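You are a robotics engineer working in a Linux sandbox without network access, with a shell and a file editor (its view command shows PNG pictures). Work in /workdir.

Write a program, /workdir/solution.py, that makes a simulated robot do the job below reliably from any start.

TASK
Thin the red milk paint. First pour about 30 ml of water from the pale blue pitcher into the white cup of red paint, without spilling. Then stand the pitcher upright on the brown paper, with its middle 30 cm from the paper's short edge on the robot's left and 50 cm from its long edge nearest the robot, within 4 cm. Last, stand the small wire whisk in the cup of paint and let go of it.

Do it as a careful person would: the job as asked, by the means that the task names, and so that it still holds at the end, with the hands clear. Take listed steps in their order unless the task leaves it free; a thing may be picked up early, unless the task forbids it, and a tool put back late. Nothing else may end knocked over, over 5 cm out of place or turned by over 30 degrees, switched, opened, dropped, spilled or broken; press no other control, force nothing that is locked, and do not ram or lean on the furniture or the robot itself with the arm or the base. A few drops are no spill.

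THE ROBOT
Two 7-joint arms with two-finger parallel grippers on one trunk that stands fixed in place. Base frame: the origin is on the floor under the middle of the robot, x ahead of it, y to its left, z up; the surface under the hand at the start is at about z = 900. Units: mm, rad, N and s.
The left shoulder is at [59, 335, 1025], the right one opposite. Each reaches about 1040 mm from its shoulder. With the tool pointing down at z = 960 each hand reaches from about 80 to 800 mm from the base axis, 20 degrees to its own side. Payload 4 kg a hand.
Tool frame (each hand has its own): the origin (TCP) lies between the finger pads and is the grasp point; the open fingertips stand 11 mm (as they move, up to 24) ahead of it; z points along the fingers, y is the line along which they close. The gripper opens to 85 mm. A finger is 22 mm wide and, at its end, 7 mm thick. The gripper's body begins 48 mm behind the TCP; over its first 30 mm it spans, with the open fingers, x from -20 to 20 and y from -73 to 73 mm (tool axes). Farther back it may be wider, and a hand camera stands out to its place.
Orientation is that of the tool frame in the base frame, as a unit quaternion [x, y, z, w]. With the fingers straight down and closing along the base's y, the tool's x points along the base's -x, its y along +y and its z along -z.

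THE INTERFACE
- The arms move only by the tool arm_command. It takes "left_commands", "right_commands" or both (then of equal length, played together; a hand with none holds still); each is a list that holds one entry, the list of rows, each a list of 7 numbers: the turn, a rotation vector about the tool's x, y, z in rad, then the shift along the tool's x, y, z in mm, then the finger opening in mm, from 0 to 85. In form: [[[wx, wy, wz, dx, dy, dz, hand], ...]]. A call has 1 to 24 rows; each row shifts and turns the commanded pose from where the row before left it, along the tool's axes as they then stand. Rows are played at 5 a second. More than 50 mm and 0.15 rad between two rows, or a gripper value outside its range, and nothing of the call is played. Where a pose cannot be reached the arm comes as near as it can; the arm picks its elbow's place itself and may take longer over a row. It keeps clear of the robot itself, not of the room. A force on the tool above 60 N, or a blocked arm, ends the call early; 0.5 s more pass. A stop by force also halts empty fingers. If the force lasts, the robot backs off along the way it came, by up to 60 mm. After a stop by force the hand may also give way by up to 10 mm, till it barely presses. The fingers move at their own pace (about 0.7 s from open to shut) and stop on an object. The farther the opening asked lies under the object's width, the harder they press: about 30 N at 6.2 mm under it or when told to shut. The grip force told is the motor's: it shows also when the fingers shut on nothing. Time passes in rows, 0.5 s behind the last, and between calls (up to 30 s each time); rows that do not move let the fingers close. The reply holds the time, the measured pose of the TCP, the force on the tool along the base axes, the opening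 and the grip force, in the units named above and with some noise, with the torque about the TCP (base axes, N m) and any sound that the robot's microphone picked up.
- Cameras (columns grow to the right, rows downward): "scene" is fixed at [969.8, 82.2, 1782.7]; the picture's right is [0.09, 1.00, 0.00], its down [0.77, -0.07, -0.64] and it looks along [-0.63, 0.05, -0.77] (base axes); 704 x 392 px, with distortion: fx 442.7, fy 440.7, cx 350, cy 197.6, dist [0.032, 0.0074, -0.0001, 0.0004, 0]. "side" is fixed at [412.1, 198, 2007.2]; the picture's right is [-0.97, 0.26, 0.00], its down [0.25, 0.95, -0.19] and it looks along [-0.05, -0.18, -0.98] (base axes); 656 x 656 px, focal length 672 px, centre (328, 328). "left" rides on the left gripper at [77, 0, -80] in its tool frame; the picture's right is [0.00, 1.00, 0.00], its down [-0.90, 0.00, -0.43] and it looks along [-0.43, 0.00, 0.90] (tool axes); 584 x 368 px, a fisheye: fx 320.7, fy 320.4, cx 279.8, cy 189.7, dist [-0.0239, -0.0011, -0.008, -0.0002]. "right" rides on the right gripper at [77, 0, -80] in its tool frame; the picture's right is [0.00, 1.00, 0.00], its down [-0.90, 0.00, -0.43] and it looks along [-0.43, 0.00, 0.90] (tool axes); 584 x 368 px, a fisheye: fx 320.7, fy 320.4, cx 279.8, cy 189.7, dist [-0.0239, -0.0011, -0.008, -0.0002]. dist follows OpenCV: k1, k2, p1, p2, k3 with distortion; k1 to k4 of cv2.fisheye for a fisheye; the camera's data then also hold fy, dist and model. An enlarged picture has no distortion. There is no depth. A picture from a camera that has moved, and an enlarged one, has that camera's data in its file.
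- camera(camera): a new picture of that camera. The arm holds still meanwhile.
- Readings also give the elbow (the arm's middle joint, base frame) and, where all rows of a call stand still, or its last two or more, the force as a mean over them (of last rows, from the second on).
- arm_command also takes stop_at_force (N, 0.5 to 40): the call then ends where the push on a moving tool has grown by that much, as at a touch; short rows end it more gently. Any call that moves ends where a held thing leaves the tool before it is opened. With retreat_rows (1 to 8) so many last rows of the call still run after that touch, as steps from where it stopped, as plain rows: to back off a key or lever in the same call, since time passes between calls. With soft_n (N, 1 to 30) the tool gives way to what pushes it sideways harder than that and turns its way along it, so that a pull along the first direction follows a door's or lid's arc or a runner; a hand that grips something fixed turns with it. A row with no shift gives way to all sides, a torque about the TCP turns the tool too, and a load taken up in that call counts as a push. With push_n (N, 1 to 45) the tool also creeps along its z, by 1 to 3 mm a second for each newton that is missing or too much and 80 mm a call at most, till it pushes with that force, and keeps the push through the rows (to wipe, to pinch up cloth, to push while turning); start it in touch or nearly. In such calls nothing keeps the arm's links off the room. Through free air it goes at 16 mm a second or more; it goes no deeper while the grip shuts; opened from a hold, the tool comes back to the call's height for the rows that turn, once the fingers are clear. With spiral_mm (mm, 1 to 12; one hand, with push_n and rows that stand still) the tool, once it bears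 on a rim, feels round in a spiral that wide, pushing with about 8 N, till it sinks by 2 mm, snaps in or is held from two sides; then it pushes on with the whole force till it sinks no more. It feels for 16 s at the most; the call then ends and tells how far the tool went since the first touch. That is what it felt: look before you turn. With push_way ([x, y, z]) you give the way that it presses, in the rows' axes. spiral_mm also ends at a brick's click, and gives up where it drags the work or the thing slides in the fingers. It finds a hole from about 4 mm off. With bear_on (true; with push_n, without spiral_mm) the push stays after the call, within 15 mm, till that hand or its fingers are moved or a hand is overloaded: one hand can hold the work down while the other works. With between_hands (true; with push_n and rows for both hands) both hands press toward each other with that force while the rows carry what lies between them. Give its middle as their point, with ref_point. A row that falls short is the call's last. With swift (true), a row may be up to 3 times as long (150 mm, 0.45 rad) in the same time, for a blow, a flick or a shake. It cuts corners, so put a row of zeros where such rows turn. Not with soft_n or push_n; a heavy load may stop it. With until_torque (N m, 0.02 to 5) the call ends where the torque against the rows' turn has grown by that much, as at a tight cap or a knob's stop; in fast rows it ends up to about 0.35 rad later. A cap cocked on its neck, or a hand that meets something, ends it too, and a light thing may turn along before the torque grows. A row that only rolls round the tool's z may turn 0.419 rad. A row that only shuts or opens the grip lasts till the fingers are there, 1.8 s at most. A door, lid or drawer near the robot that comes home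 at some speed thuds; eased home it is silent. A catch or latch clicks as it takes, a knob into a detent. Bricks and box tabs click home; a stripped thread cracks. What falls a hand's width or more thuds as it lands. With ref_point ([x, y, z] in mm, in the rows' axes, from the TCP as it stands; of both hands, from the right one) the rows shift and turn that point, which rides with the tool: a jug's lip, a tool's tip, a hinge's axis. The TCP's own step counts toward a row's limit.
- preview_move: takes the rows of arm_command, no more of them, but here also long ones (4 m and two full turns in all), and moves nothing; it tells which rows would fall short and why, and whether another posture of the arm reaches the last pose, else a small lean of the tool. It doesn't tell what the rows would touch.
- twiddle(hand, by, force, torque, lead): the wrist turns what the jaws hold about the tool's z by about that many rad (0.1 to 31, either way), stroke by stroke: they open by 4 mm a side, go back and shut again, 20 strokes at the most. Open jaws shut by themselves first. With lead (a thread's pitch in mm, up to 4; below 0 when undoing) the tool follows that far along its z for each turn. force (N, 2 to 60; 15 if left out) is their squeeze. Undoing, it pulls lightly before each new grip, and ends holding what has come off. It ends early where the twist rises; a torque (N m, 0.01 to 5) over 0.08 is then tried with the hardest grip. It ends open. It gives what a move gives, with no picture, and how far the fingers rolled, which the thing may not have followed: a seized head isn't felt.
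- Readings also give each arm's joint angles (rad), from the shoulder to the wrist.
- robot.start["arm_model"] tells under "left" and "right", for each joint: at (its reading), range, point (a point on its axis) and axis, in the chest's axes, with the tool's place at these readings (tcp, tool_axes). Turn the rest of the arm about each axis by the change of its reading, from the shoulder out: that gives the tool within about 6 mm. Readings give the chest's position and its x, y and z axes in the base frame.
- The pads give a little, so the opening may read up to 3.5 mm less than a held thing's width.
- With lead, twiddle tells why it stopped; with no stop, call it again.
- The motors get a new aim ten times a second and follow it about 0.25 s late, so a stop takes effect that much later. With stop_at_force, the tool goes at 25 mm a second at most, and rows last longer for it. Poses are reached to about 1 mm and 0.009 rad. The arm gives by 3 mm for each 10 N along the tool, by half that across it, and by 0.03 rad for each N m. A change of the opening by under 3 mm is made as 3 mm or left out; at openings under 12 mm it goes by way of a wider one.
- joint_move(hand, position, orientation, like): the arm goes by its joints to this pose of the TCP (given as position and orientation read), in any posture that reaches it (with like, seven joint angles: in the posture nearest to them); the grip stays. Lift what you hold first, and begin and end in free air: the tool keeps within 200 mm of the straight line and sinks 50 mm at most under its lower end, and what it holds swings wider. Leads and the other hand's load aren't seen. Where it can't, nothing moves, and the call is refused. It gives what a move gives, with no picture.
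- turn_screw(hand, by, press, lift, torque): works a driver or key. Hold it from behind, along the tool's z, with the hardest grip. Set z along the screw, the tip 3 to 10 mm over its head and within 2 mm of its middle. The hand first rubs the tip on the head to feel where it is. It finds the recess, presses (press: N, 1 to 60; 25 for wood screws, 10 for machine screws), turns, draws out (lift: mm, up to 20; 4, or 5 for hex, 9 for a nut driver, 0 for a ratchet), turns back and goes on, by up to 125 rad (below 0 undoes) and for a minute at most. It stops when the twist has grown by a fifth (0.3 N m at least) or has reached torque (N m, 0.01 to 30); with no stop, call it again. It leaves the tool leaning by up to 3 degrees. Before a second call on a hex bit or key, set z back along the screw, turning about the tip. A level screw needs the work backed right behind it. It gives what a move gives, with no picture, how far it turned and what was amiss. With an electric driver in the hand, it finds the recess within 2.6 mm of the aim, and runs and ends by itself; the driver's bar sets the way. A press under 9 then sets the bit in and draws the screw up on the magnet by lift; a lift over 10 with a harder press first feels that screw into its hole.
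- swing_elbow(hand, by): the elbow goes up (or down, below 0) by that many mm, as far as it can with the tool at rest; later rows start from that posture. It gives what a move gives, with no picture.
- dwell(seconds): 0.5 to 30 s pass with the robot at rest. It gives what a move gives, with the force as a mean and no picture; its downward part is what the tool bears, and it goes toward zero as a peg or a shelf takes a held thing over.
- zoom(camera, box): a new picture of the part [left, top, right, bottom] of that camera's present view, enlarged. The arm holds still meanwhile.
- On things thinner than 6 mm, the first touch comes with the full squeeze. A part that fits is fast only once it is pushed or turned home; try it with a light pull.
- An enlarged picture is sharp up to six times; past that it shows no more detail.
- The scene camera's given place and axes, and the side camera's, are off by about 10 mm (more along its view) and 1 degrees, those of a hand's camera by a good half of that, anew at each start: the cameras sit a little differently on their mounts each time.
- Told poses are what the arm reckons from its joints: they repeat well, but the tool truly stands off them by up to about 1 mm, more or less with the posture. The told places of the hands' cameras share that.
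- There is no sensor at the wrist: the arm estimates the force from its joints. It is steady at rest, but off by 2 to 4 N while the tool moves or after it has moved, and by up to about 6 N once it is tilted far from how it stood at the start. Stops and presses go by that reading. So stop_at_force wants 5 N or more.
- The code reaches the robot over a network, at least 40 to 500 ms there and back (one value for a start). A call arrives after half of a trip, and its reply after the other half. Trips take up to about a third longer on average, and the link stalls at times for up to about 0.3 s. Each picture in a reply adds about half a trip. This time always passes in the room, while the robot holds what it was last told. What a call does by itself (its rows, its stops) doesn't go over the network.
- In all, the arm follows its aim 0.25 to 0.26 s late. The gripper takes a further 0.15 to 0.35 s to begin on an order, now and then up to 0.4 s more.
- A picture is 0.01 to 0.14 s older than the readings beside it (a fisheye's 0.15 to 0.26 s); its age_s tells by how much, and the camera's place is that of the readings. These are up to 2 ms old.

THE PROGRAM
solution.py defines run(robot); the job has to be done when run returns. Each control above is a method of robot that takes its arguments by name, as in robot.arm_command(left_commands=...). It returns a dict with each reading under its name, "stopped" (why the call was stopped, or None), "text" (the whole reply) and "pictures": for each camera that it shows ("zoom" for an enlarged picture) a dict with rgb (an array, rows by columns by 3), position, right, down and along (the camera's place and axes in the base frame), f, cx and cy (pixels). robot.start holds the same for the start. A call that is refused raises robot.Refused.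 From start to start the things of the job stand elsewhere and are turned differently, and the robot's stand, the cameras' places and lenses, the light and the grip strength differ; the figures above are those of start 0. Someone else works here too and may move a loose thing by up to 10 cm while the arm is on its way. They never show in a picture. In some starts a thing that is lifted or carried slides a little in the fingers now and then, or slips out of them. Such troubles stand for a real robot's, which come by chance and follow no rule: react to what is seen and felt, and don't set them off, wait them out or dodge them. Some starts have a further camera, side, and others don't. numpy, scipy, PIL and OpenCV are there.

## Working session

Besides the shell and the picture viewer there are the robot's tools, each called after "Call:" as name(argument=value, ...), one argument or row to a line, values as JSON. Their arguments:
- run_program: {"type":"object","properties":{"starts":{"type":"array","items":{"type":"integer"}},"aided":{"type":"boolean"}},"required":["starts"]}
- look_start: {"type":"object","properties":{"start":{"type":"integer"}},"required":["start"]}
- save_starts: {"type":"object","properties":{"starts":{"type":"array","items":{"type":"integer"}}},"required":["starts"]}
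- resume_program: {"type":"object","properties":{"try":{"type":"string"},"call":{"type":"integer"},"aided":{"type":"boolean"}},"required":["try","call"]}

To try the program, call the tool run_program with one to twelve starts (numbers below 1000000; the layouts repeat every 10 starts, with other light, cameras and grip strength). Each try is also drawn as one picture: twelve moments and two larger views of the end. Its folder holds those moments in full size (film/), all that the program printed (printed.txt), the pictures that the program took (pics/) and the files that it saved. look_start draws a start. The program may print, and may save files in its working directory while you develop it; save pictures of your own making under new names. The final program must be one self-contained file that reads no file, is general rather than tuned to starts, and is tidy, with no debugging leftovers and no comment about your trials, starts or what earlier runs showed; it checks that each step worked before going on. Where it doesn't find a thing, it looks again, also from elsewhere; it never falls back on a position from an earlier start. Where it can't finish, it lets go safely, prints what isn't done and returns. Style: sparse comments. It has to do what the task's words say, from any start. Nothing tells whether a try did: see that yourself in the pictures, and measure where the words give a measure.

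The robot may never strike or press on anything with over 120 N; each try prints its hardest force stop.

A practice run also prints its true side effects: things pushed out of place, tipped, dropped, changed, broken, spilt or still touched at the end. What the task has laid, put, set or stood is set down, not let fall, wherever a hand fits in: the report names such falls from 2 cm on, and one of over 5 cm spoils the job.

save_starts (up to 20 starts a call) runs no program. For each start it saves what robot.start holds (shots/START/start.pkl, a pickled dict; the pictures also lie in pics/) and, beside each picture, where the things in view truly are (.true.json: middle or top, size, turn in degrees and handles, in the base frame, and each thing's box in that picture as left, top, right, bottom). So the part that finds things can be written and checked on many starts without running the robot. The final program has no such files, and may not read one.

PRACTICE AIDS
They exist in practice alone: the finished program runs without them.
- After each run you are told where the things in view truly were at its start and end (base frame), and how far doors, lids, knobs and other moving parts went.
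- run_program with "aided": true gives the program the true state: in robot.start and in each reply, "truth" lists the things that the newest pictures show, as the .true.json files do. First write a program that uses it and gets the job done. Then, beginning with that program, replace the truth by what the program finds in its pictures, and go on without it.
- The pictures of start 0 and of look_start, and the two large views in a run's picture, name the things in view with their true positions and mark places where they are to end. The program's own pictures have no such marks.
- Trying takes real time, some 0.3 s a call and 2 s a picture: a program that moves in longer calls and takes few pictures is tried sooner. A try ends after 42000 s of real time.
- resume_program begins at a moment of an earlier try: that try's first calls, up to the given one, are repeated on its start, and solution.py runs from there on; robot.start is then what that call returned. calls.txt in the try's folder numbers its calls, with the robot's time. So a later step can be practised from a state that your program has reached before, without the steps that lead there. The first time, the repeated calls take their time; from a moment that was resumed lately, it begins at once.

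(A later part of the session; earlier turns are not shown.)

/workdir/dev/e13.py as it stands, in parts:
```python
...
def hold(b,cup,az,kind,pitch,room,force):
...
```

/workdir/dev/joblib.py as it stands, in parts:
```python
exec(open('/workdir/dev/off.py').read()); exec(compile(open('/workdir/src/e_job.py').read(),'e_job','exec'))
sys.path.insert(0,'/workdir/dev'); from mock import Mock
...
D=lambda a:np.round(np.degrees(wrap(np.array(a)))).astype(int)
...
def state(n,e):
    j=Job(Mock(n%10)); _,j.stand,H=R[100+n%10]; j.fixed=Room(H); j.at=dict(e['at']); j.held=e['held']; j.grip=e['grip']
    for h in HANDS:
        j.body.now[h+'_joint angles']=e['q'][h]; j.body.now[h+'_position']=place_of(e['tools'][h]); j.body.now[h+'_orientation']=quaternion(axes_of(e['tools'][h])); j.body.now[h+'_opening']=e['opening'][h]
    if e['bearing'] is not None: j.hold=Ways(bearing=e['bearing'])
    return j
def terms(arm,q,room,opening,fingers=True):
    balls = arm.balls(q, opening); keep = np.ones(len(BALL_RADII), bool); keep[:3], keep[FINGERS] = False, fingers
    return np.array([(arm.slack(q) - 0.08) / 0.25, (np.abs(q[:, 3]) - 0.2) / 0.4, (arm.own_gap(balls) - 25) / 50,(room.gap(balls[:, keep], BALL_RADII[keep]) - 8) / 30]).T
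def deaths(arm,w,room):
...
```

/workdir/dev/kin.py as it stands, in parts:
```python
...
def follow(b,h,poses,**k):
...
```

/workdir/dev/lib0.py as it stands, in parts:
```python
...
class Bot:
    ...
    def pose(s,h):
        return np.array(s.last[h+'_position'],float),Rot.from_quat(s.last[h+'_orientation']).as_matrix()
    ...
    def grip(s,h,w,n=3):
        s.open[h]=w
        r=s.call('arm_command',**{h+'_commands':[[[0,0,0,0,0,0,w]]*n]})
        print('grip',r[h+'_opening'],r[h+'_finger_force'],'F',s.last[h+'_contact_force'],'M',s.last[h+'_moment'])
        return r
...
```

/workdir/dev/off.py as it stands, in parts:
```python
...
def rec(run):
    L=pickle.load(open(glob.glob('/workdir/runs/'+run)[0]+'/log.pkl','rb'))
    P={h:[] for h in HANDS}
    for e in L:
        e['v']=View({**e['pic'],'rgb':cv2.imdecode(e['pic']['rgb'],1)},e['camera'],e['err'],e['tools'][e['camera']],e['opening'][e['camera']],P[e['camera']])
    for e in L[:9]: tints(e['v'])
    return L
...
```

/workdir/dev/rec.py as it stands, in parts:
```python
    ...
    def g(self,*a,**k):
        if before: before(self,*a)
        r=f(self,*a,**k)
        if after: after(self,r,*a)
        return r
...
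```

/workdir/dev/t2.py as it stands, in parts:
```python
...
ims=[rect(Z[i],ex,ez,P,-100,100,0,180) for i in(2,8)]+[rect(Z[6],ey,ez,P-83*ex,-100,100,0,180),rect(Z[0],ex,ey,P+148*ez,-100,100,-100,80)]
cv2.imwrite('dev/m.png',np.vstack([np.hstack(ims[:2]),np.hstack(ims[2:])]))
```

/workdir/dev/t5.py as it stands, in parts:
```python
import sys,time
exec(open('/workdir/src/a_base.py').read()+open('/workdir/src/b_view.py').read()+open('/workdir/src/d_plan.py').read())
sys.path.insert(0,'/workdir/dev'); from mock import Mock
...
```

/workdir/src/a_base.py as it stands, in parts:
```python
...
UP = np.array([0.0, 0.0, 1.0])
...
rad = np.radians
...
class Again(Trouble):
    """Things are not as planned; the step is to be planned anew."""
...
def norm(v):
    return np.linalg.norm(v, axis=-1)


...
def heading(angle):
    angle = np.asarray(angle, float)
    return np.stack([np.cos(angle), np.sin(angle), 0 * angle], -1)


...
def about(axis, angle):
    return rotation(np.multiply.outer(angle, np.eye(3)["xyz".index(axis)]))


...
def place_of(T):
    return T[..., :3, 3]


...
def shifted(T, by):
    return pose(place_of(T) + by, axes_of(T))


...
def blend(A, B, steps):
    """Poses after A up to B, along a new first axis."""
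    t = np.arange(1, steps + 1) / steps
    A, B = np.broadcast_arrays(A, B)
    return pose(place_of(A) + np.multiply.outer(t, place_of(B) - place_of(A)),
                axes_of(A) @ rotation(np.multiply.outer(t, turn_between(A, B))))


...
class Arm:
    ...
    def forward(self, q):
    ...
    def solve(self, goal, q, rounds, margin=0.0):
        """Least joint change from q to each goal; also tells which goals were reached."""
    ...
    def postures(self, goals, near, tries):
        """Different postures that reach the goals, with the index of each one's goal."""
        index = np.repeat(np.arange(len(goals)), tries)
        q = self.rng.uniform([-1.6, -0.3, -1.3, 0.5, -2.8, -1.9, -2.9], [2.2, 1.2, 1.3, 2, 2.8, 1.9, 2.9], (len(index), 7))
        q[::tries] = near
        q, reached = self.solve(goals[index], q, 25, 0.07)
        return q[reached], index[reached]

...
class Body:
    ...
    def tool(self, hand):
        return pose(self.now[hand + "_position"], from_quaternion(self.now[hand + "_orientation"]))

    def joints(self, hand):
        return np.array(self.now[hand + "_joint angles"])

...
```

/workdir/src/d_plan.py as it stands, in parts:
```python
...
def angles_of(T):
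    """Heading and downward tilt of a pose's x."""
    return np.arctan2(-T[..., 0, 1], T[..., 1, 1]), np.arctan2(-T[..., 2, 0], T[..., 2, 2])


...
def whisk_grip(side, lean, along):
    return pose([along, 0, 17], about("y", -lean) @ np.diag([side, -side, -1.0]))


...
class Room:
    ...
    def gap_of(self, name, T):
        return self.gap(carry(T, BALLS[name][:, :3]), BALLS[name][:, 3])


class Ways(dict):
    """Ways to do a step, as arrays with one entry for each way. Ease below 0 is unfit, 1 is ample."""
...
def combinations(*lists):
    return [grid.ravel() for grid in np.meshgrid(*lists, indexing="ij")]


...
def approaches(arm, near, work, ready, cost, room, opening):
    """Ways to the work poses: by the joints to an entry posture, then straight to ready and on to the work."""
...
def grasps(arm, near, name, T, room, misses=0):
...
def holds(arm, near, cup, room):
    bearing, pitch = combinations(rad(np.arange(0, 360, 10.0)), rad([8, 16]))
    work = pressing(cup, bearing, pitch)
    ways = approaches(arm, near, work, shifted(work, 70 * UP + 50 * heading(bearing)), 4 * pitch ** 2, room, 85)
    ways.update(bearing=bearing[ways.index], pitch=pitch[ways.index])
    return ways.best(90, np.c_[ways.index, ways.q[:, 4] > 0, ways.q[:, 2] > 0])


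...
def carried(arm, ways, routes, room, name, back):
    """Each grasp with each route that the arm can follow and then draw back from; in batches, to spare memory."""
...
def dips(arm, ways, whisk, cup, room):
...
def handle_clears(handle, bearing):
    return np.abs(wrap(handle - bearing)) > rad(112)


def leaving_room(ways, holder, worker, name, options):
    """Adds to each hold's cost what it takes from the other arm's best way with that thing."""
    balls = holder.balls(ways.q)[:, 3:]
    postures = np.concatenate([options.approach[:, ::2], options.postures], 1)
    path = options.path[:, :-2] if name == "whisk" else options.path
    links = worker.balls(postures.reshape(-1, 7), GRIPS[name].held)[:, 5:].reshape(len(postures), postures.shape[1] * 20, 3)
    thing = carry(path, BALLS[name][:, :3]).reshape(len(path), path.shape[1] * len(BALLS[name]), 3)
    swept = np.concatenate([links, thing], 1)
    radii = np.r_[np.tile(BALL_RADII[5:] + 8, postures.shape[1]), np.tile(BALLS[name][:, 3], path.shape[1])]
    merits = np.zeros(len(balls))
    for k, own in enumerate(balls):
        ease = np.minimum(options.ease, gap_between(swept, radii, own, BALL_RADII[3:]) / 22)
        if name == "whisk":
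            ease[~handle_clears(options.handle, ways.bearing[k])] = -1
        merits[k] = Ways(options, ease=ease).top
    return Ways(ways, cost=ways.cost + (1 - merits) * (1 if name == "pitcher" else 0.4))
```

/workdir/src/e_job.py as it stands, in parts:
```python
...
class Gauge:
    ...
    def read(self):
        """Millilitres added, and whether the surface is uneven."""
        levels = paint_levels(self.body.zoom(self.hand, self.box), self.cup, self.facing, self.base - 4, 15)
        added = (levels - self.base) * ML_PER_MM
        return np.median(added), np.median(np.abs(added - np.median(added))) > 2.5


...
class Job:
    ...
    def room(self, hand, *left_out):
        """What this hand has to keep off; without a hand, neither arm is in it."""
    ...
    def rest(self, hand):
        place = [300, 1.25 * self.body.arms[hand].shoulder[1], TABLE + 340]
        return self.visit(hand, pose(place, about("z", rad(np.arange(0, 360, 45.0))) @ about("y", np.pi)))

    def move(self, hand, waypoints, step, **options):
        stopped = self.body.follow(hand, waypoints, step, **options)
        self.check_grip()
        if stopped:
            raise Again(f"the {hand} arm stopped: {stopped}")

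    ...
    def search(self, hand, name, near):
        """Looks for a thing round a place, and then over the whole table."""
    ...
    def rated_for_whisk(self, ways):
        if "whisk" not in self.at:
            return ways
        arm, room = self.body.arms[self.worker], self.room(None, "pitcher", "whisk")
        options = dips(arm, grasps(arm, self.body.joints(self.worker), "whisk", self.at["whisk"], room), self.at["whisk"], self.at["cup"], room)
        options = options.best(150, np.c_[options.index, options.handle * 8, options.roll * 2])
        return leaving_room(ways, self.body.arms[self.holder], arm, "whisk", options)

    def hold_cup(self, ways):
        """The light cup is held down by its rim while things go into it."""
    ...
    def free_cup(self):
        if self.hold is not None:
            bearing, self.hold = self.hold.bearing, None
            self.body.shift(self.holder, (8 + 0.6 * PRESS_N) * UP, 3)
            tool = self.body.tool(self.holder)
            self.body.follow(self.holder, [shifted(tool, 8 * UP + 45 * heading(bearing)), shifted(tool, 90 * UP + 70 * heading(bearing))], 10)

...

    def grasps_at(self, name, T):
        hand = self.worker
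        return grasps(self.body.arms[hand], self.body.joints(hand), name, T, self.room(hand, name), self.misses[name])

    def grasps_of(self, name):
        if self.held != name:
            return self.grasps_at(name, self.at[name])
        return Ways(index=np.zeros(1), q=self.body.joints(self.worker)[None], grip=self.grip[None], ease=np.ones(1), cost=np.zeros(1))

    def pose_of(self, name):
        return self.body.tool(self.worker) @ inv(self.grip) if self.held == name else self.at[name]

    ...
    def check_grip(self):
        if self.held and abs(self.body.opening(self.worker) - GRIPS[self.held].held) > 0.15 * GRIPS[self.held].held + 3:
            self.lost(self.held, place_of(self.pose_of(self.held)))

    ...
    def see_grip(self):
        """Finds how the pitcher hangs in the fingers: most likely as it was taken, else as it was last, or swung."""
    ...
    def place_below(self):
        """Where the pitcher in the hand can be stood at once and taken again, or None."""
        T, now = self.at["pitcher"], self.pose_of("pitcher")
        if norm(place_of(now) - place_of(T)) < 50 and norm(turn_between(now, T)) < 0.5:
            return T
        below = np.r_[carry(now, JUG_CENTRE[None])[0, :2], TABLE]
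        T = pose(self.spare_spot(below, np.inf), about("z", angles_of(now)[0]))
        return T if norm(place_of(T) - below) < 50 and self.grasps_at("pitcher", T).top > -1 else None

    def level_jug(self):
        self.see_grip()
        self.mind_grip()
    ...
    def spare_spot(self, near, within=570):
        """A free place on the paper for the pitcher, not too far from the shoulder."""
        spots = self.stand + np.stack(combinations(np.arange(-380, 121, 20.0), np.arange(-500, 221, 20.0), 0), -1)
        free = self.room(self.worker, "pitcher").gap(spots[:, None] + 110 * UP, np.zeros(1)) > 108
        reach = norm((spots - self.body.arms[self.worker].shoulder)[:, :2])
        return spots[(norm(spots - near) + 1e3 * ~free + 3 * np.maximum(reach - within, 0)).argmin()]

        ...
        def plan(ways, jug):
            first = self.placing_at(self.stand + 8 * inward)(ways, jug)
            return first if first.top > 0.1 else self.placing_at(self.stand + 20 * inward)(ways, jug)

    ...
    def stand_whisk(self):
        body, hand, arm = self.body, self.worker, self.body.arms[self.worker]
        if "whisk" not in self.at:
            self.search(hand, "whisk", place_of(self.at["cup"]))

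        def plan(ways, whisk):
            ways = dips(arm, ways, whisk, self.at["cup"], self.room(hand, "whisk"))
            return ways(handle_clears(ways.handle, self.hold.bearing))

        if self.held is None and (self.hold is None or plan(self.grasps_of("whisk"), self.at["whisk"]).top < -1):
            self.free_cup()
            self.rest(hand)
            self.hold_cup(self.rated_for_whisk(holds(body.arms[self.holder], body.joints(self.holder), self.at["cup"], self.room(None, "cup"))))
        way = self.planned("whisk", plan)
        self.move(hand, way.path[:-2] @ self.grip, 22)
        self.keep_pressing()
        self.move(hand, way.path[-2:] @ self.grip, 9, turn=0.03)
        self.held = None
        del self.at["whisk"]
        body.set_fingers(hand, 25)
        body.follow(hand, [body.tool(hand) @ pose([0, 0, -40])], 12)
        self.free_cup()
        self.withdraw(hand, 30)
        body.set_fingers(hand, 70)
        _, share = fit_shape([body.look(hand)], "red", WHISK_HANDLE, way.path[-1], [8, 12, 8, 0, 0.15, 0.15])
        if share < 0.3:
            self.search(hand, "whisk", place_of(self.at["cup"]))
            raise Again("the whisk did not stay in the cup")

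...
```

```bash
cd /workdir; cat > dev/t56.py <<'E'
exec(open('/workdir/dev/joblib.py').read())
for n in (140,149):
    L=rec('038_start%d'%n); e=L[-1]; j=state(n,e); arm=j.body.arms['left']; j.taken=[x for x in L if x['tag']=='see_grip'][0]['grip']
    j.body.paper_tints=None; j.body.look=lambda h:e['v']; j.see_grip()
    now=j.pose_of('pitcher'); T=j.place_below(); print(n,place_of(now),D(angles_of(now)),None if T is None else place_of(T), j.body.joints('left'))
    print(arm.low,arm.high)
    path=blend(now,shifted(T,8*UP),8)@j.grip; q=j.body.joints('left')[None]; room=j.room('left','pitcher')
    for P in path:
        q,ok=arm.solve(P[None],q,6); print(q[0],ok,terms(arm,q,room,60)[0],arm.forward(q)[1][0,3].round())
E
python3 dev/t56.py; grep -h "" runs/038_start140/printed.txt | head
```

```text
140 [ 535.99 -244.11  975.05] [173  38] [ 522.28 -233.24  900.  ] [ 0.85  0.76 -0.74  1.07 -1.72 -1.3   0.08]
[-3.05 -2.2  -3.05  0.03 -3.05 -2.04 -3.05] [3.05 2.2  3.05 2.53 3.05 2.04 3.05]
[ 0.83  0.79 -0.77  0.98 -1.79 -1.32  0.19] [ True] [2.56 1.94 3.07 3.06] [ 265.  116. 1323.]
[ 0.82  0.84 -0.8   0.86 -1.85 -1.35  0.3 ] [ True] [2.43 1.66 3.12 3.32] [ 277.  110. 1310.]
[ 0.81  0.89 -0.83  0.73 -1.91 -1.4   0.41] [ True] [2.25 1.34 3.14 3.56] [ 287.  100. 1295.]
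[ 0.83  0.95 -0.85  0.58 -1.95 -1.46  0.53] [ True] [1.85 0.94 3.11 3.61] [ 295.   86. 1274.]
[ 0.87  1.03 -0.86  0.36 -1.99 -1.55  0.67] [ True] [0.96 0.39 2.95 3.58] [ 297.   63. 1247.]
[ 1.01  1.18 -0.84  0.03 -1.98 -1.69  0.96] [False] [-0.32 -0.41  2.27  2.11] [ 273.    6. 1189.]
[ 1.02  1.22 -0.87  0.03 -1.98 -1.77  1.06] [False] [-0.32 -0.41  2.21  1.05] [ 271.   -1. 1175.]
[ 0.88  1.17 -0.96  0.03 -2.02 -1.66  0.9 ] [False] [-0.32 -0.41  2.89  3.01] [ 311.   39. 1195.]
149 [672.46 -49.7  949.42] [-158   28] [642.37 -59.69 900.  ] [ 0.76  0.82 -0.19  0.71  0.85  1.4   0.22]
[-3.05 -2.2  -3.05  0.03 -3.05 -2.04 -3.05] [3.05 2.2  3.05 2.53 3.05 2.04 3.05]
[ 0.73  0.85 -0.22  0.64  0.81  1.44  0.28] [ True] [2.09 1.09 3.45 2.83] [ 300.  124. 1303.]
[ 0.7   0.89 -0.24  0.55  0.77  1.49  0.34] [ True] [1.74 0.87 3.53 2.55] [ 313.  125. 1291.]
[ 0.68  0.93 -0.26  0.45  0.73  1.54  0.4 ] [ True] [1.32 0.61 3.61 2.28] [ 326.  123. 1276.]
[ 0.66  0.99 -0.28  0.31  0.7   1.62  0.47] [ True] [0.78 0.28 3.67 2.04] [ 341.  118. 1256.]
[ 0.67  1.11 -0.29  0.03  0.67  1.76  0.59] [ True] [-0.32 -0.41  3.66  1.14] [ 359.  100. 1213.]
[ 0.64  1.11 -0.3   0.03  0.63  1.78  0.6 ] [False] [-0.32 -0.41  3.74  1.06] [ 365.  109. 1213.]
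[ 0.62  1.12 -0.3   0.03  0.57  1.77  0.61] [False] [-0.32 -0.41  3.8   0.87] [ 372.  116. 1208.]
[ 0.59  1.12 -0.29  0.03  0.5   1.79  0.63] [False] [-0.32 -0.41  3.87  0.81] [ 378.  125. 1209.]
```

View /workdir/runs/038_start148/film.png

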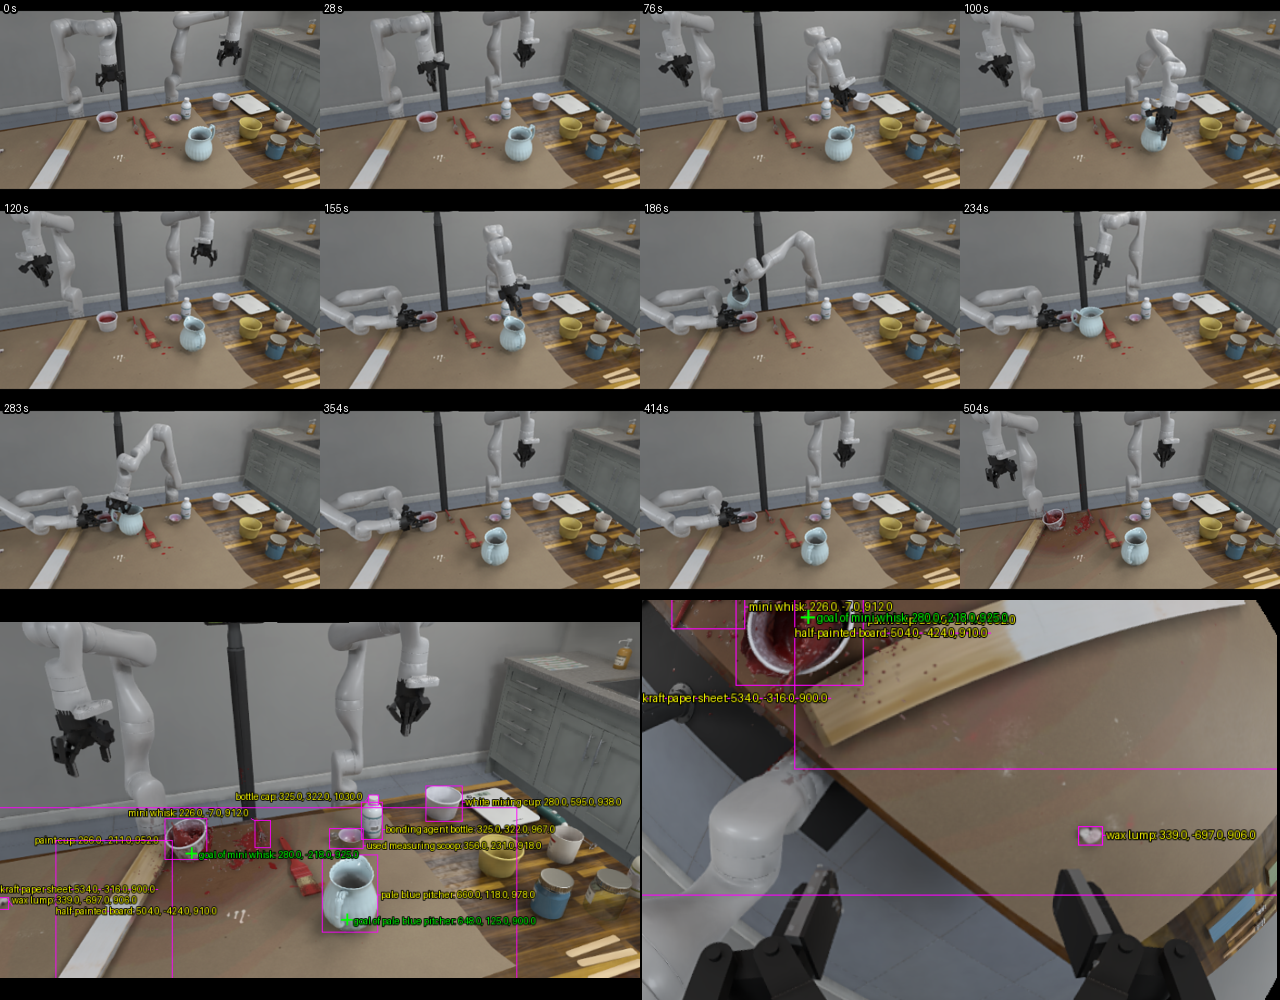

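```bash
cd /workdir; tail -8 runs/038_start148/calls.txt; grep -E " Fz |freed" runs/038_start148/out.txt | tail -4; cat dev/t43.py | head -30; cat > dev/t57.py <<'E'
exec(open('/workdir/dev/joblib.py').read())
L=rec('038_start148'); e=L[-1]; j=state(148,e); arm=j.body.arms['left']
print({k:(place_of(T).round(),D(angles_of(T)[0])) for k,T in j.at.items()})
T=j.at['whisk']; room=j.room('left','whisk'); g=j.grasps_of('whisk'); print(len(g.ease),g.top)
g0=grasps(arm,j.body.joints('left'),'whisk',T,j.room(None,'whisk')); print(len(g0.ease),g0.top)
side, lean = combinations([1, -1], rad([0, 20])); grips=np.array([whisk_grip(*o,-27) for o in zip(side,lean)])
q,i=arm.postures(T@grips,j.body.joints('left'),60); t=terms(arm,q,j.room(None,'whisk'),25,False)
for k in range(4): x=t[i==k]; print(k,len(x),x[x.min(1).argmax()] if len(x) else '')
w=approaches(arm,j.body.joints('left'),T@grips,T@grips@pose([0,0,-110]),np.zeros(4),j.room(None,'whisk'),25); w['postures']=w.approach; print(deaths(arm,w,j.room(None,'whisk')))
if len(g0.ease):
    d=dips(arm,g0,T,j.at['cup'],j.room(None,'whisk')); print(len(d.ease),d.top,np.unique(D(d.handle)))
E
python3 dev/t57.py
```

```text
311 490.2 s arm_command
312 491.1 s arm_command
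313 491.9 s arm_command
314 493.3 s arm_command
315 494.4 s joint_move
316 496.5 s arm_command
317 499.9 s arm_command
318 503.5 s joint_move
490.2 Fz 14.4 z 985.3 arm_command right_commands
491.9 Fz 23.6 z 985.0 arm_command right_commands
493.3 Fz 20.5 z 985.3 arm_command bear_on
499.9 freed real 2168
exec(open('/workdir/dev/off.py').read())
import json,re
def amounts(run):
    d='/workdir/runs/'+run; J=json.load(open(d+'/pics/000_scene.json')); fs=sorted(glob.glob(d+'/film/*.png'))
    F=[cv2.GaussianBlur(cv2.imread(f)[...,::-1].astype(np.float32),(0,0),1.) for f in fs]
    v=View({**J,'rgb':F[0]},'scene',np.zeros(6),np.eye(4),0,[])
    L=pickle.load(open(d+'/log.pkl','rb')); cup=place_of(L[-1]['at']['cup'])[:2]
    r=np.arange(0,600,4.)+2; P=np.r_[cup,TABLE]+r[:,None,None]*heading(rad(np.arange(0,360,2.))); px=v.project(P)
    ok=(px>2).all(-1)&(px<v.size-2).all(-1)&(P[...,0]>185)&(P[...,0]<875)&(P[...,1]<300)
    A=np.log(v.sample(F[0],px)+5); ref=np.median(A[ok&(r[:,None]<300)],0); ok&=(np.abs((A-ref)[...,0]-(A-ref)[...,2])<.1)&(np.abs(A-ref)[...,1]<.4)
    out=[]; txt=open(d+'/out.txt').read(); g=[float(l.split()[0]) for l in txt.splitlines() if ' gauge ' in l]; w=[float(l.split()[0]) for l in txt.splitlines() if 'way whisk' in l]
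    if not g or not w: return
    for f,im in list(zip(fs,F))[1:]:
        t=int(re.search(r'_(\d+)s',f.split('/')[-1]).group(1))
        if t<g[-1]: continue
        dd=np.log(v.sample(im,px)+5)-A; m=ok&(np.abs(dd[...,1]-np.median(dd[...,1][ok]))<.3); e=dd[...,0]-dd[...,1]
        prof=np.array([np.median(e[i][m[i]]) if m[i].sum()>8 else np.nan for i in range(len(r))]); good=~np.isnan(prof)&(r>70); prof=np.interp(r,r[good],prof[good]); prof-=np.median(prof[r>480])
        prof[np.abs(prof)<.006]=0; out.append('%s%.1f'%('W' if t>w[-1]+6 else '',(prof*2*np.pi*r*4)[r<480].sum()/3000))
    print(run[-3:],*out)
for run in sorted(sum([glob.glob('/workdir/runs/'+g+'*') for g in sys.argv[1].split(',')],[])): amounts(run.split('/')[-1])
{'pitcher': (array([645., 128., 900.]), np.int64(142)), 'cup': (array([ 287., -154.,  900.]), np.int64(0)), 'whisk': (array([183., -18., 908.]), np.int64(5))}
0 -2.0
0 -2.0
0 37 [1.98 4.39 0.31 1.03]
1 46 [ 1.84  4.46 -1.52 -2.06]
2 42 [ 1.48  4.41 -0.39 -0.18]
3 52 [ 1.86  4.47 -1.52 -2.06]
[((0, 'own'), 104), ((0, 'room'), 275), ((0, 'slack4'), 3), ((3, 'own'), 37), ((3, 'slack4'), 7), ((3, 'slack5'), 2)]
```

```bash
cd /workdir; ls runs/038_start148/film; python3 - <<'E'
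import cv2,glob,numpy as np
fs=sorted(glob.glob('runs/038_start148/film/*.png')); ims=[]
for f in fs[4:10]:
    im=cv2.imread(f); h,w=im.shape[:2]; c=cv2.resize(im[int(h*.45):int(h*.85),int(w*.2):int(w*.62)],(480,256),interpolation=cv2.INTER_CUBIC); cv2.putText(c,f.split('/')[-1],(4,20),0,.6,(0,255,255),2); ims.append(c)
cv2.imwrite('dev/m.png',np.vstack([np.hstack(ims[:3]),np.hstack(ims[3:])]))
E
python3 dev/t43.py 038 2>&1 | tail -10
```

```text
00_0s.png
01_28s.png
02_76s.png
03_100s.png
04_120s.png
05_155s.png
06_186s.png
07_234s.png
08_283s.png
09_354s.png
10_414s.png
11_504s.png
141 1.4 W1.4 W2.7
142 0.4 0.3 W1.6 W2.9
143 0.5 0.9 W-1.6
144 0.0 0.0 W1.1 W1.1
145 -1.6 -0.5 W0.6 W0.7
146 -0.6 -0.1 W6.7
147 2.6 3.5 W6.2
```

View /workdir/dev/m.png

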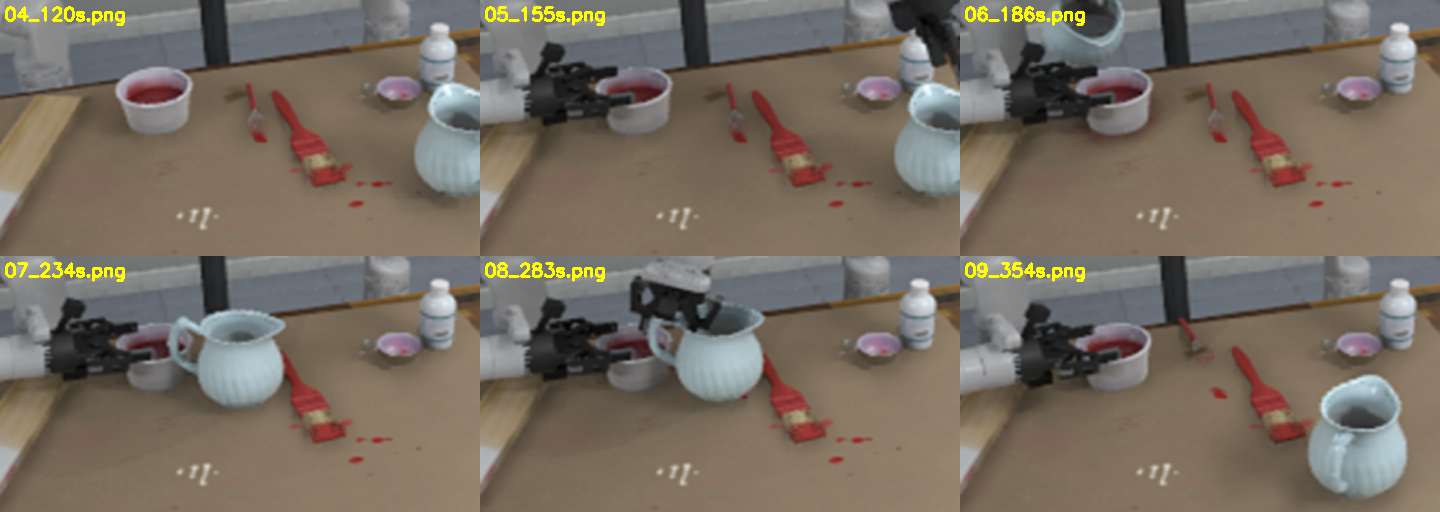

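```bash
cd /workdir; for s in 141 142 143 144 145 146 147; do O=runs/038_start$s/out.txt; echo "$s: first gauge $(grep gauge $O | head -1 | awk '{print $1,$NF}') | last $(grep gauge $O | tail -1 | awk '{print $1,$NF}') | $(grep -E 'way whisk|freed|whisk share|end real' $O | awk '{if($2=="freed")print $1,"freed",$4; else if($2=="end")print $1,"end",$4*60; else print $1,$2}' | tr '\n' '|')"; done; tail -16 runs/038_start141/calls.txt; grep -rl "was spilt" runs 2>/dev/null | head -3; ls runs/038_start141
```

```text
141: first gauge 138.1 281 | last 166.4 1129 | 214.9 way|233.8 freed 1380|237.4 whisk|248.1 freed 1393|259.4 end 1404|
142: first gauge 129.6 288 | last 148.6 760 | 190.4 way|209.8 freed 1151|213.1 whisk|221.6 freed 1164|226.7 end 1170|
143: first gauge 196.2 511 | last 217.4 1184 | 272.1 way|287.8 freed 1401|291.6 whisk|299.8 freed 1412|303.7 end 1416|
144: first gauge 147.7 293 | last 177.0 929 | 231.2 way|253.1 freed 1197|256.9 whisk|266.8 freed 1208|278.5 end 1218|
145: first gauge 140.0 291 | last 159.6 783 | 206.4 way|226.1 freed 1043|229.8 whisk|239.9 freed 1056|243.4 end 1056|
146: first gauge 192.0 528 | last 235.2 1597 | 285.4 way|301.3 freed 1940|305.1 whisk|309.1 freed 1953|313.7 end 1962|
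147: first gauge 199.9 546 | last 217.1 1244 | 267.7 way|282.7 freed 1598|286.2 whisk|289.6 freed 1660|293.7 end 1668|
124 210.6 s arm_command
125 211.7 s arm_command
126 213.3 s arm_command
127 214.9 s arm_command
128 220.3 s arm_command
129 223.3 s arm_command
130 225.6 s arm_command
131 227.0 s arm_command
132 228.4 s arm_command
133 230.4 s arm_command
134 233.8 s arm_command
135 235.6 s arm_command
136 237.4 s arm_command
137 237.6 s camera
138 248.1 s joint_move
139 259.4 s joint_move
calls.txt
film
film.png
log.pkl
out.txt
pics
printed.txt
solution.py
```

```bash
cd /workdir; for s in 141 146; do grep -E "gauge|stream|SETTLE" runs/038_start$s/out.txt | awk '/gauge/{printf "\n%s %s %s real %s", $1,$4,$6,$NF} /stream/{printf "  brink %s out %s ch %s", $4,$6,$8} /SETTLE/{printf " SETTLE"}' | tail -n +3 | paste - - ; echo; done
```

```text
139.8 58.2 -0.4 real 325  brink 66.8 out 0.0 ch 0	140.9 59.1 0.0 real 350  brink 67.1 out 0.0 ch 0
141.9 60.0 -0.4 real 375  brink 67.3 out 0.0 ch 0	142.9 61.0 -0.4 real 403  brink 67.7 out 0.0 ch 0
143.9 62.1 0.0 real 432  brink 68.2 out 0.0 ch 0	144.9 63.4 -10.3 real 459  brink 65.7 out 0.0 ch 0
145.9 64.4 -6.4~ real 515  brink 63.4 out 2.5 ch 1	146.9 65.1 -5.0~ real 573  brink 63.5 out 7.5 ch 1
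147.9 65.8 -8.5 real 633  brink 63.8 out 12.0 ch 1	149.0 65.8 12.4~ real 691  brink 63.6 out 21.5 ch 1
150.0 65.8 7.1 real 747  brink 63.8 out 23.4 ch 1	151.0 65.8 22.7 real 804  brink 63.6 out 29.5 ch 1
156.3 56.4 23.8 real 925	156.3 56.4 23.8 real 927
156.3 56.4 23.8 real 928 SETTLE	159.6 65.0 19.5 real 996  brink 64.0 out 23.8 ch 0
160.6 66.2 22.7 real 1025  brink 64.0 out 26.0 ch 0	166.4 56.4 30.9 real 1126
166.4 56.4 30.9 real 1127	166.4 56.4 30.9 real 1129 SETTLE

193.3 57.6 0.0 real 558  brink 66.7 out 0.0 ch 0	194.6 58.4 -0.4 real 579  brink 66.9 out 0.0 ch 0
196.0 59.8 -0.7 real 602  brink 67.2 out 0.0 ch 0	197.3 60.6 -0.4 real 628  brink 67.5 out 0.0 ch 0
198.6 61.7 0.4 real 653  brink 68.0 out 0.0 ch 0	199.9 62.8 -0.4 real 687  brink 68.5 out 0.0 ch 0
201.2 63.8 -0.4 real 720  brink 69.0 out 0.0 ch 0	202.5 64.9 -11.4~ real 763  brink 65.0 out 0.0 ch 1
203.8 66.0 -9.2 real 834  brink 65.0 out 3.1 ch 1	205.2 66.9 7.1~ real 904  brink 64.8 out 13.3 ch 1
206.5 66.9 20.6~ real 977  brink 64.7 out 24.0 ch 1	212.0 57.2 18.5 real 1181
212.0 57.2 18.5 real 1192	212.0 57.2 18.5 real 1202 SETTLE
214.9 65.4 19.2 real 1257  brink 65.3 out 18.5 ch 0	216.2 66.3 19.2 real 1288  brink 65.2 out 18.6 ch 0
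217.6 67.3 15.3 real 1319  brink 65.3 out 22.0 ch 0	218.9 67.4 16.0 real 1350  brink 65.4 out 26.6 ch 0
224.3 58.3 20.6 real 1422	224.3 58.3 20.9 real 1424
224.3 58.3 20.9 real 1425 SETTLE	227.5 66.7 21.7 real 1465  brink 66.0 out 20.9 ch 0
228.8 67.8 17.8 real 1492  brink 66.1 out 23.0 ch 0	230.1 68.4 22.0 real 1523  brink 66.1 out 27.7 ch 0
235.2 58.8 26.6 real 1593	235.2 58.8 27.0 real 1595
235.2 58.8 26.6 real 1597 SETTLE	
```

```bash
cd /workdir; ls -d runs/* | sed 's/_start.*//' | uniq -c | awk '{printf "%s(%s) ",substr($2,6),$1}'; echo; grep -il "pinch" dev/*.py old/*/* old/*.py 2>/dev/null; wc -l dev/e*.py dev/x*.py | tr '\n' ' '; for f in dev/e1[0-6].py; do echo "--- $f"; head -c 700 $f; done
```

```text
002(1) 003(1) 004(1) 005(1) 006(1) 007(1) 008(1) 009(1) 010(1) 011(1) 012(2) 013(10) 014(1) 015(1) 016(1) 017(1) 018(1) 019(1) 020(1) 021(1) 023(4) 024(2) 025(3) 026(9) 027(7) 028(3) 029(11) 030(10) 032(12) 033(12) 034(10) 035(10) 036(12) 037(10) 038(10) 
dev/t6.py
dev/t7.py
   22 dev/e1.py    15 dev/e10.py    23 dev/e11.py     9 dev/e12.py    76 dev/e13.py    11 dev/e14.py    58 dev/e15.py    35 dev/e16.py    14 dev/e2.py    20 dev/e3.py    23 dev/e4.py    38 dev/e5.py    14 dev/e6.py    29 dev/e7.py    22 dev/e8.py    67 dev/e9.py     9 dev/e9lib.py    53 dev/x0.py    30 dev/x1.py    38 dev/x2.py    34 dev/x3.py    31 dev/x4.py   671 total --- dev/e10.py

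def run(robot):
    b=Body(resumed(robot)); hand='left'; b.asked[hand]=0; g=jug_grip(-1,rad(-25)); cup=np.array([498,-144,938.]); yaw=rad(160)
    v=b.look('right'); ring=np.r_[cup[:2],975]+85*heading(np.arange(12)*np.pi/6)
    box=v.box_round(np.r_[ring,ring+60*UP,ring-70*UP])
    def snap(tag):
        r=b.call('zoom',camera='right',box=[int(x) for x in box]); t=tdict(r).get('pale blue pitcher',{}); c=tdict(r).get('paint cup',{})
        print(tag,b.now['time'],t.get('tilt'),c.get('centre'),c.get('tilt'),b.force(hand))
    at=lambda t: shifted(pouring(cup,yaw,rad(t)),FWD*heading(yaw)+HIGH*UP)@g
    b.follow(hand,[at(58.)],step=8); snap(58)
    for t in TILTS:
        b.follow(hand,[at(t)]--- dev/e11.py

def run(robot):
    b=Body(resumed(robot)); hand='left'; b.asked[hand]=0; g=jug_grip(-1,rad(-25)); cup=np.array([498,-144,938.]); yaw=rad(160)
    def snap(tag):
        r=b.call('camera',camera='right'); t=tdict(r).get('pale blue pitcher',{}); c=tdict(r).get('paint cup',{})
        print(tag,b.now['time'],t.get('tilt'),c.get('centre'),c.get('tilt'),b.force('right'),b.opening('right'))
    at=lambda t: shifted(pouring(cup,yaw,rad(t)),FWD*heading(yaw)+HIGH*UP)@g
    b.follow(hand,[at(56.)],step=8)
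    d=heading(yaw-np.pi/2); z=d*np.cos(rad(PITCH))-UP*np.sin(rad(PITCH)); y=-heading(yaw)
    R=np.array([np.cross(y,z),y,z]).T; print(R[:,0],axes_of(b.tool('right'))[:,0])
    G=pose(np.r_[cup[:2]--- dev/e12.py

def run(robot):
    b=Body(resumed(robot)); b.asked['left']=0; b.asked['right']=0
    def snap(tag):
        r=b.call('camera',camera='right'); c=tdict(r).get('paint cup',{})
        print(tag,b.now['time'],c.get('centre'),c.get('tilt'),c.get('yaw'),b.force('right'),b.opening('right'))
    for i in range(WAITS): b.wait(15); snap('wait')
    b.set_fingers('right',30); snap('open')
    for i in range(8): b.wait(1+i//2); snap('open')
--- dev/e13.py

def reach_plan(b,hand,paths,room,cost=0):
    # paths: steps x ways, from the high pose to the work pose
    arm=b.arms[hand]; q,i=arm.postures(paths[-1],b.joints(hand),12)
    qs,e=track(arm,q,paths[::-1][1:,i],room,False)
    return qs[-1],i,e
def high_of(arm,T,back,up=80):
    pre=T@pose([0,0,-back]); return pre,shifted(pre,up*UP+50*unit((arm.shoulder-place_of(pre))*[1,1,0]))
def whisk_in_cup(cup,az,roll,slope=rad(41)):
    R=about('z',az+np.pi)@about('y',slope+0*az)@about('x',roll)
    head=np.r_[cup[:2],TABLE+22]-24*heading(az)
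    return pose(head-R@np.array([68.,0,0]),R)
def pick_whisk(b,T,room,cup,azs,H):
    hand='left'; arm=b.arms[hand]; w=T['mini whisk']; y=rad(w['yaw'])
    W=po--- dev/e14.py

def run(robot):
    b=Body(robot); T=tdict(robot.start); T.update(tdict(b.call('camera',camera='side')))
    room=truth_room(T,()); cup=np.array(T['paint cup']['centre'],float); az=rad(250)
    g,waz=pick_whisk(b,T,room,cup,rad([40.,60,80,100]))
    H=hold(b,cup,az,'press',rad(10),room,15); b.call('camera',camera='scene')
    over=shifted(whisk_in_cup(cup,waz),90*UP)@g
    print(b.follow('left',[over],step=25)); cupstate(b,'whisk over'); print(np.round(place_of(over@inv(g))))
    v=b.view('scene',robot.start['pictures']['scene']); b.zoom('scene',v.box_round(cup[None]+40*UP,70))
    b.follow('left',[shifted(over,60*UP+100*heading(waz))],step=25)
    unhold(b,H,'press',az)
--- dev/e15.py

import time
def wall_points(cup,az):
    z=np.arange(14,66,.2); a=az[:,None]+rad(np.linspace(-4,4,7))
    return np.r_[cup[:2],TABLE]+heading(a)[:,:,None]*(43+z*.11)[:,None]+z[:,None]*UP,z
def edges(v,cup,az):
    P,z=wall_points(cup,az); px=v.project(P); rgb=v.sample(v.rgb,px).mean(1)+4
    f=ndimage.gaussian_filter1d(np.log(rgb[...,1]/rgb[...,0]),3,axis=1,order=1)
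    return z[f.argmax(1)],f.max(1)
def pour_test(b,T,room,cup,V):
    hand='left'; arm=b.arms[hand]; J=truth_jug(T['pale blue pitcher']); full=room.changed(place_of(J),115,160); room=truth_room(T)
    g=jug_grip(-1,rad(-25)); yaw=rad(160); G=J@g; pre,high=high_of(arm,G,80); up=shifted(J,CARRY_HEIGHT*UP)
    q,_=arm.postures(G[No--- dev/e16.py

import time
def scene(b,tag,cup):
    v=b.view('scene',robot_start['pictures']['scene']); r=b.call('zoom',camera='scene',box=[int(x) for x in v.box_round(cup[None],90)]); LOG.append(('S'+tag,b.now['time'],r['pictures'],None,None,None))
def whisk_test(b,T,room,cup,V):
    az=rad(V['az'])
    if V['dips']: g,waz,roll=pick_whisk(b,T,room,cup,rad(np.arange(0,141,20.)),hold_pose(cup,az,'press',rad(8)))
    scene(b,'0',cup)
    H=hold(b,cup,az,'press',rad(8),room,V['force'])
    cup=np.array(cupstate(b,'ref')['truth'] and tdict(b.now)['paint cup']['centre'],float)
    for n in range(V['presses']):
        b.shift('right',(place_of(b.tool('right'))[2]-place_of(H)[2]+4)*UP,V['up']); watch(b,'eased'
```

```bash
cd /workdir; sed -n 9,23p dev/e11.py; sed -n '/^def hold_pose/,/^def run/p' dev/e13.py | cut -c1-220; for r in 009 010 011 014 015 016; do echo "== $r"; head -c 900 runs/${r}_*/printed.txt | cut -c1-130 | head -14; done
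```

```text
    d=heading(yaw-np.pi/2); z=d*np.cos(rad(PITCH))-UP*np.sin(rad(PITCH)); y=-heading(yaw)
    R=np.array([np.cross(y,z),y,z]).T; print(R[:,0],axes_of(b.tool('right'))[:,0])
    G=pose(np.r_[cup[:2],900+GZ]+52*heading(yaw),R)
    b.set_fingers('right',30)
    print(b.follow('right',[shifted(G,50*UP-30*d)],step=20)); snap('over')
    print(b.follow('right',[G],step=8)); snap('in')
    b.set_fingers('right',0); snap('shut')
    if PRESS: b.follow('right',[shifted(b.tool('right'),-PRESS*UP)],step=1); snap('press')
    for t in TILTS:
        b.follow(hand,[at(t)],turn=TURN); snap(t); r=b.wait(1); snap(t)
        if tdict(b.now)['paint cup']['tilt']>8: break
    b.follow(hand,[at(50.)],turn=.05)
    for i in range(4): snap('back'); b.wait(3)
    b.set_fingers('right',30)
    for i in range(3): snap('open'); b.wait(1)
def hold_pose(cup,az,kind,pitch,depth=0):
    d=-heading(az); z=d*np.cos(pitch)-UP*np.sin(pitch); y=np.cross(d,UP); R=np.array([np.cross(y,z),y,z]).T
    if kind=='press':
        contact=np.r_[cup[:2],TABLE+75]-24*d
        return pose(contact+R@np.array([11,0,-2.]),R)
    R=rotation(-d*rad(TAPER))@R
    return pose(np.r_[cup[:2],TABLE+72+depth]-53*y,R)
def cupstate(b,tag,cam='right',box=None):
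    r=b.call('zoom',camera=cam,box=box) if box else b.call('camera',camera=cam); c=tdict(r).get('paint cup',{}); w=tdict(r).get('mini whisk',{}); p=tdict(r).get('pale blue pitcher',{})
    print(tag,b.now['time'],'cup',c.get('centre'),c.get('tilt'),c.get('yaw'),'F',b.force('right'),b.opening('right'),'jug',p.get('tilt'),'whisk',w.get('centre'),w.get('tilt'))
    LOG.append((tag,b.now['time'],r['pictures'],b.tool('right'),b.tool('left'),tdict(r))); return r
def hold(b,cup,az,kind,pitch,room,force):
    hand='right'; arm=b.arms[hand]; H=hold_pose(cup,az,kind,pitch)
    over=shifted(H,35*UP); high=shifted(H,170*UP+60*heading(az))
    q,i,e=reach_plan(b,hand,np.concatenate([high[None],blend(high,H,5)])[:,None],room.changed(cup,70,0))
    k=best(np.where(e>0,e,-99),10); travel(b,hand,q[k],-e[k],room)
    if kind!='press': b.set_fingers(hand,26)
    print(b.follow(hand,[over],step=25)); cupstate(b,'over')
    if kind=='press':
        b.follow(hand,[shifted(H,3*UP)],step=8); b.wait(.5); f0=b.force(hand)[2]
        for k in range(12):
            b.shift(hand,-1.5*UP,2); print('  ',k,np.round(place_of(b.tool(hand))-place_of(H),1),b.force(hand))
            if b.force(hand)[2]-f0>force: break
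        H=shifted(H,(3-1.5*(k+1))*UP)
    else:
        print(b.follow(hand,[H],step=8)); b.set_fingers(hand,0); cupstate(b,'shut')
        if force: b.shift(hand,-force*UP,1)
    cupstate(b,'held'); return H
def watch(b,tag,n):
    out=[]
    for i in range(n):
        r=b.call('arm_command',right_commands=[[[0,0,0,0,0,0,b.asked['right']]]]); c=tdict(b.call('camera',camera='right')).get('paint cup',{})
        out.append('%.1f:%d,%d,%d/%d/%d'%(r['time'],*c['centre'],c['tilt'],c['yaw']))
        if c['tilt']>8: print(tag,*out); raise SystemExit
    print(tag,b.opening('right'),*out)
def unhold(b,H,kind,az):
    hand='right'; watch(b,'before',1)
    if kind=='press':
        b.shift(hand,(place_of(b.tool(hand))[2]-place_of(H)[2]+PRESS_UP)*UP,1.); watch(b,'eased',6)
    else:
        o0=b.opening(hand)
        for o in RELEASE: b.set_fingers(hand,o0+o); watch(b,'open +%d'%o,5)
    b.follow(hand,[shifted(H,40*UP)],step=4); watch(b,'lifted',3)
    b.follow(hand,[shifted(H,60*UP+70*heading(az))],step=15); cupstate(b,'away')
PRESS_UP=3
LOG=[]; WLEAN=0; TAPER=6; RELEASE=[14,20]
== 009
Traceback (most recent call last):
  File "solution.py", line 208, in run
    try: _run(robot)
         ~~~~^^^^^^^
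  File "solution.py", line 184, in run
    _,sgn,q0,psi=best
    ^^^^^^^^^^^^
TypeError: cannot unpack non-iterable NoneType object
== 010
Traceback (most recent call last):
  File "solution.py", line 208, in run
    try: _run(robot)
         ~~~~^^^^^^^
  File "solution.py", line 199, in run
    follow(b,h,[tool(jug(psi,x)) for x in np.radians(np.linspace(th,t,int(t-th)//2+2)[1:])]); th=t
    ~~~~~~^^^^^^^^^^^^^^^^^^^^^^^^^^^^^^^^^^^^^^^^^^^^^^^^^^^^^^^^^^^^^^^^^^^^^^^^^^^^^^^^^^
  File "solution.py", line 153, in follow
    r=b.call('arm_command',**{h+'_commands':[rows]},**k)
  File "solution.py", line 16, in call
== 011
== 014
== 015
== 016
```

```bash
cd /workdir; python3 - <<'E'
def rep(a,b):
    global s
    assert a in s,a; s=s.replace(a,b)
p='src/e_job.py'; s=open(p).read()
rep('''        T = pose(self.spare_spot(below, np.inf), about("z", angles_of(now)[0]))
        return T if norm(place_of(T) - below) < 50 and self.grasps_at("pitcher", T).top > -1 else None
''','''        T = pose(self.spare_spot(below, np.inf), about("z", angles_of(now)[0]))
        route = Ways(path=blend(now, T, 5)[None], ease=np.ones(1), cost=np.zeros(1))
        ways = carried(self.body.arms[self.worker], self.grasps_of("pitcher"), route, self.room(self.worker), "pitcher", 80)
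        return T if norm(place_of(T) - below) < 50 and len(ways.ease) else None
''')
rep('''    def grasps_at(self, name, T):
        hand = self.worker
        return grasps(self.body.arms[hand], self.body.joints(hand), name, T, self.room(hand, name), self.misses[name])

    def grasps_of(self, name):
        if self.held != name:
            return self.grasps_at(name, self.at[name])
        return Ways(index=np.zeros(1), q=self.body.joints(self.worker)[None], grip=self.grip[None], ease=np.ones(1), cost=np.zeros(1))
''','''    def grasps_of(self, name):
        hand = self.worker
        if self.held == name:
            return Ways(index=np.zeros(1), q=self.body.joints(hand)[None], grip=self.grip[None], ease=np.ones(1), cost=np.zeros(1))
        return grasps(self.body.arms[hand], self.body.joints(hand), name, self.at[name], self.room(hand, name), self.misses[name])
''')
rep('''        stopped = self.body.follow(hand, waypoints, step, **options)
        self.check_grip()
        if stopped:
            raise Again''','''        """A move that is stopped is taken back to the last waypoint passed."""
        passed = np.concatenate([self.body.tool(hand)[None], np.reshape(waypoints, (-1, 4, 4))])
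        stopped = self.body.follow(hand, waypoints, step, **options)
        self.check_grip()
        if stopped:
            distances = norm(place_of(passed) - place_of(self.body.tool(hand)))
            self.body.follow(hand, passed[max(distances.argmin() - 1, 0)], 8, turn=0.04)
            raise Again''')
rep('''        if self.held is None and (self.hold is None or plan(self.grasps_of("whisk"), self.at["whisk"]).top < -1):
            self.free_cup()
            self.rest(hand)
            self.hold_cup(self.rated_for_whisk(holds(body.arms[self.holder], body.joints(self.holder), self.at["cup"], self.room(None, "cup"))))
''','''        if self.held is None and (self.hold is None or plan(self.grasps_of("whisk"), self.at["whisk"]).top < -1):
            ways = self.rated_for_whisk(holds(body.arms[self.holder], body.joints(self.holder), self.at["cup"], self.room(None, "cup")))
            if not (ways.leaves > -1).any():
                self.search(hand, "whisk", place_of(self.at["whisk"]))
                raise Again("found no way to take the whisk")
            self.free_cup()
            self.rest(hand)
            self.hold_cup(ways(ways.leaves > -1))
''')
open(p,'w').write(s)
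p='src/d_plan.py'; s=open(p).read()
rep('return Ways(ways, cost=ways.cost + (1 - merits)','return Ways(ways, leaves=merits, cost=ways.cost + (1 - merits)')
open(p,'w').write(s)
E
python3 dev/t56.py 2>&1 | grep -E "^14|Error"
cat > dev/t58.py <<'E'
exec(open('/workdir/dev/joblib.py').read())
import multiprocessing as mp
def one(n):
    L=rec('038_start%d'%n); e=[e for e in L if e['tag']=='read'][-1]; j=state(n,e); j.held=None; j.at['pitcher']=pose(j.stand); arm=j.body.arms['left']; W=L[12]['at']['whisk']; o=[]
    for d,a in [(0,0)]+[(100,a) for a in range(0,360,45)]+[(70,180)]:
        T=shifted(W,d*heading(rad(a))); j.at['whisk']=T; g=j.grasps_of('whisk'); t=-2
        if len(g.ease): w=dips(arm,g,T,j.at['cup'],j.room('left','whisk')); t=w(handle_clears(w.handle,j.hold.bearing)).top
        blocked=j.room(None,'whisk').gap_of('whisk',shifted(T,30*UP))<0
        s='%4.1f'%t
        if t<-1:
            w=j.rated_for_whisk(holds(j.body.arms['right'],j.body.joints('right'),j.at['cup'],j.room(None,'cup'))); s=' r%.1f'%w.leaves.max() if w.leaves.max()>-1 else '  --'
        o.append(s+'b'*int(blocked))
    return '%d '%n+' '.join(o)
with mp.Pool(2) as P: print('\n'.join(P.map(one,[141,142,143,144,145,146,147,148])))
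E
time python3 dev/t58.py
```

```text
140 [ 535.99 -244.11  975.05] [173  38] None [ 0.85  0.76 -0.74  1.07 -1.72 -1.3   0.08]
TypeError: 'NoneType' object is not subscriptable
141  0.4  0.5b  0.4b  0.4  0.5b  0.3  0.4  r0.5  0.3b  0.4
142  0.5  0.4  0.4b  0.5  0.5b  0.4  0.5  0.5  0.5b  0.5
143  0.4  0.4  0.4b  0.5  0.5b  0.4   --b   --b  0.5   --
144  0.5  0.5  0.4b  0.5  0.5b  0.2  0.5  0.5  0.5  0.5
145  0.5  0.4  0.5b  0.5  0.5b   --  0.5  0.5  0.5  0.5
146  0.5  0.5  0.5b  0.5  0.5b   --   --   --b  0.2  0.5
147  0.5  0.4  0.4b  0.5  0.5b  0.5   --b   --b  r0.5  0.5
148  0.5  0.5  0.4b  0.5  0.5b  0.2  0.5   --b   --  0.5
real	0m25.907s
user	0m48.225s
sys	0m0.916s
```

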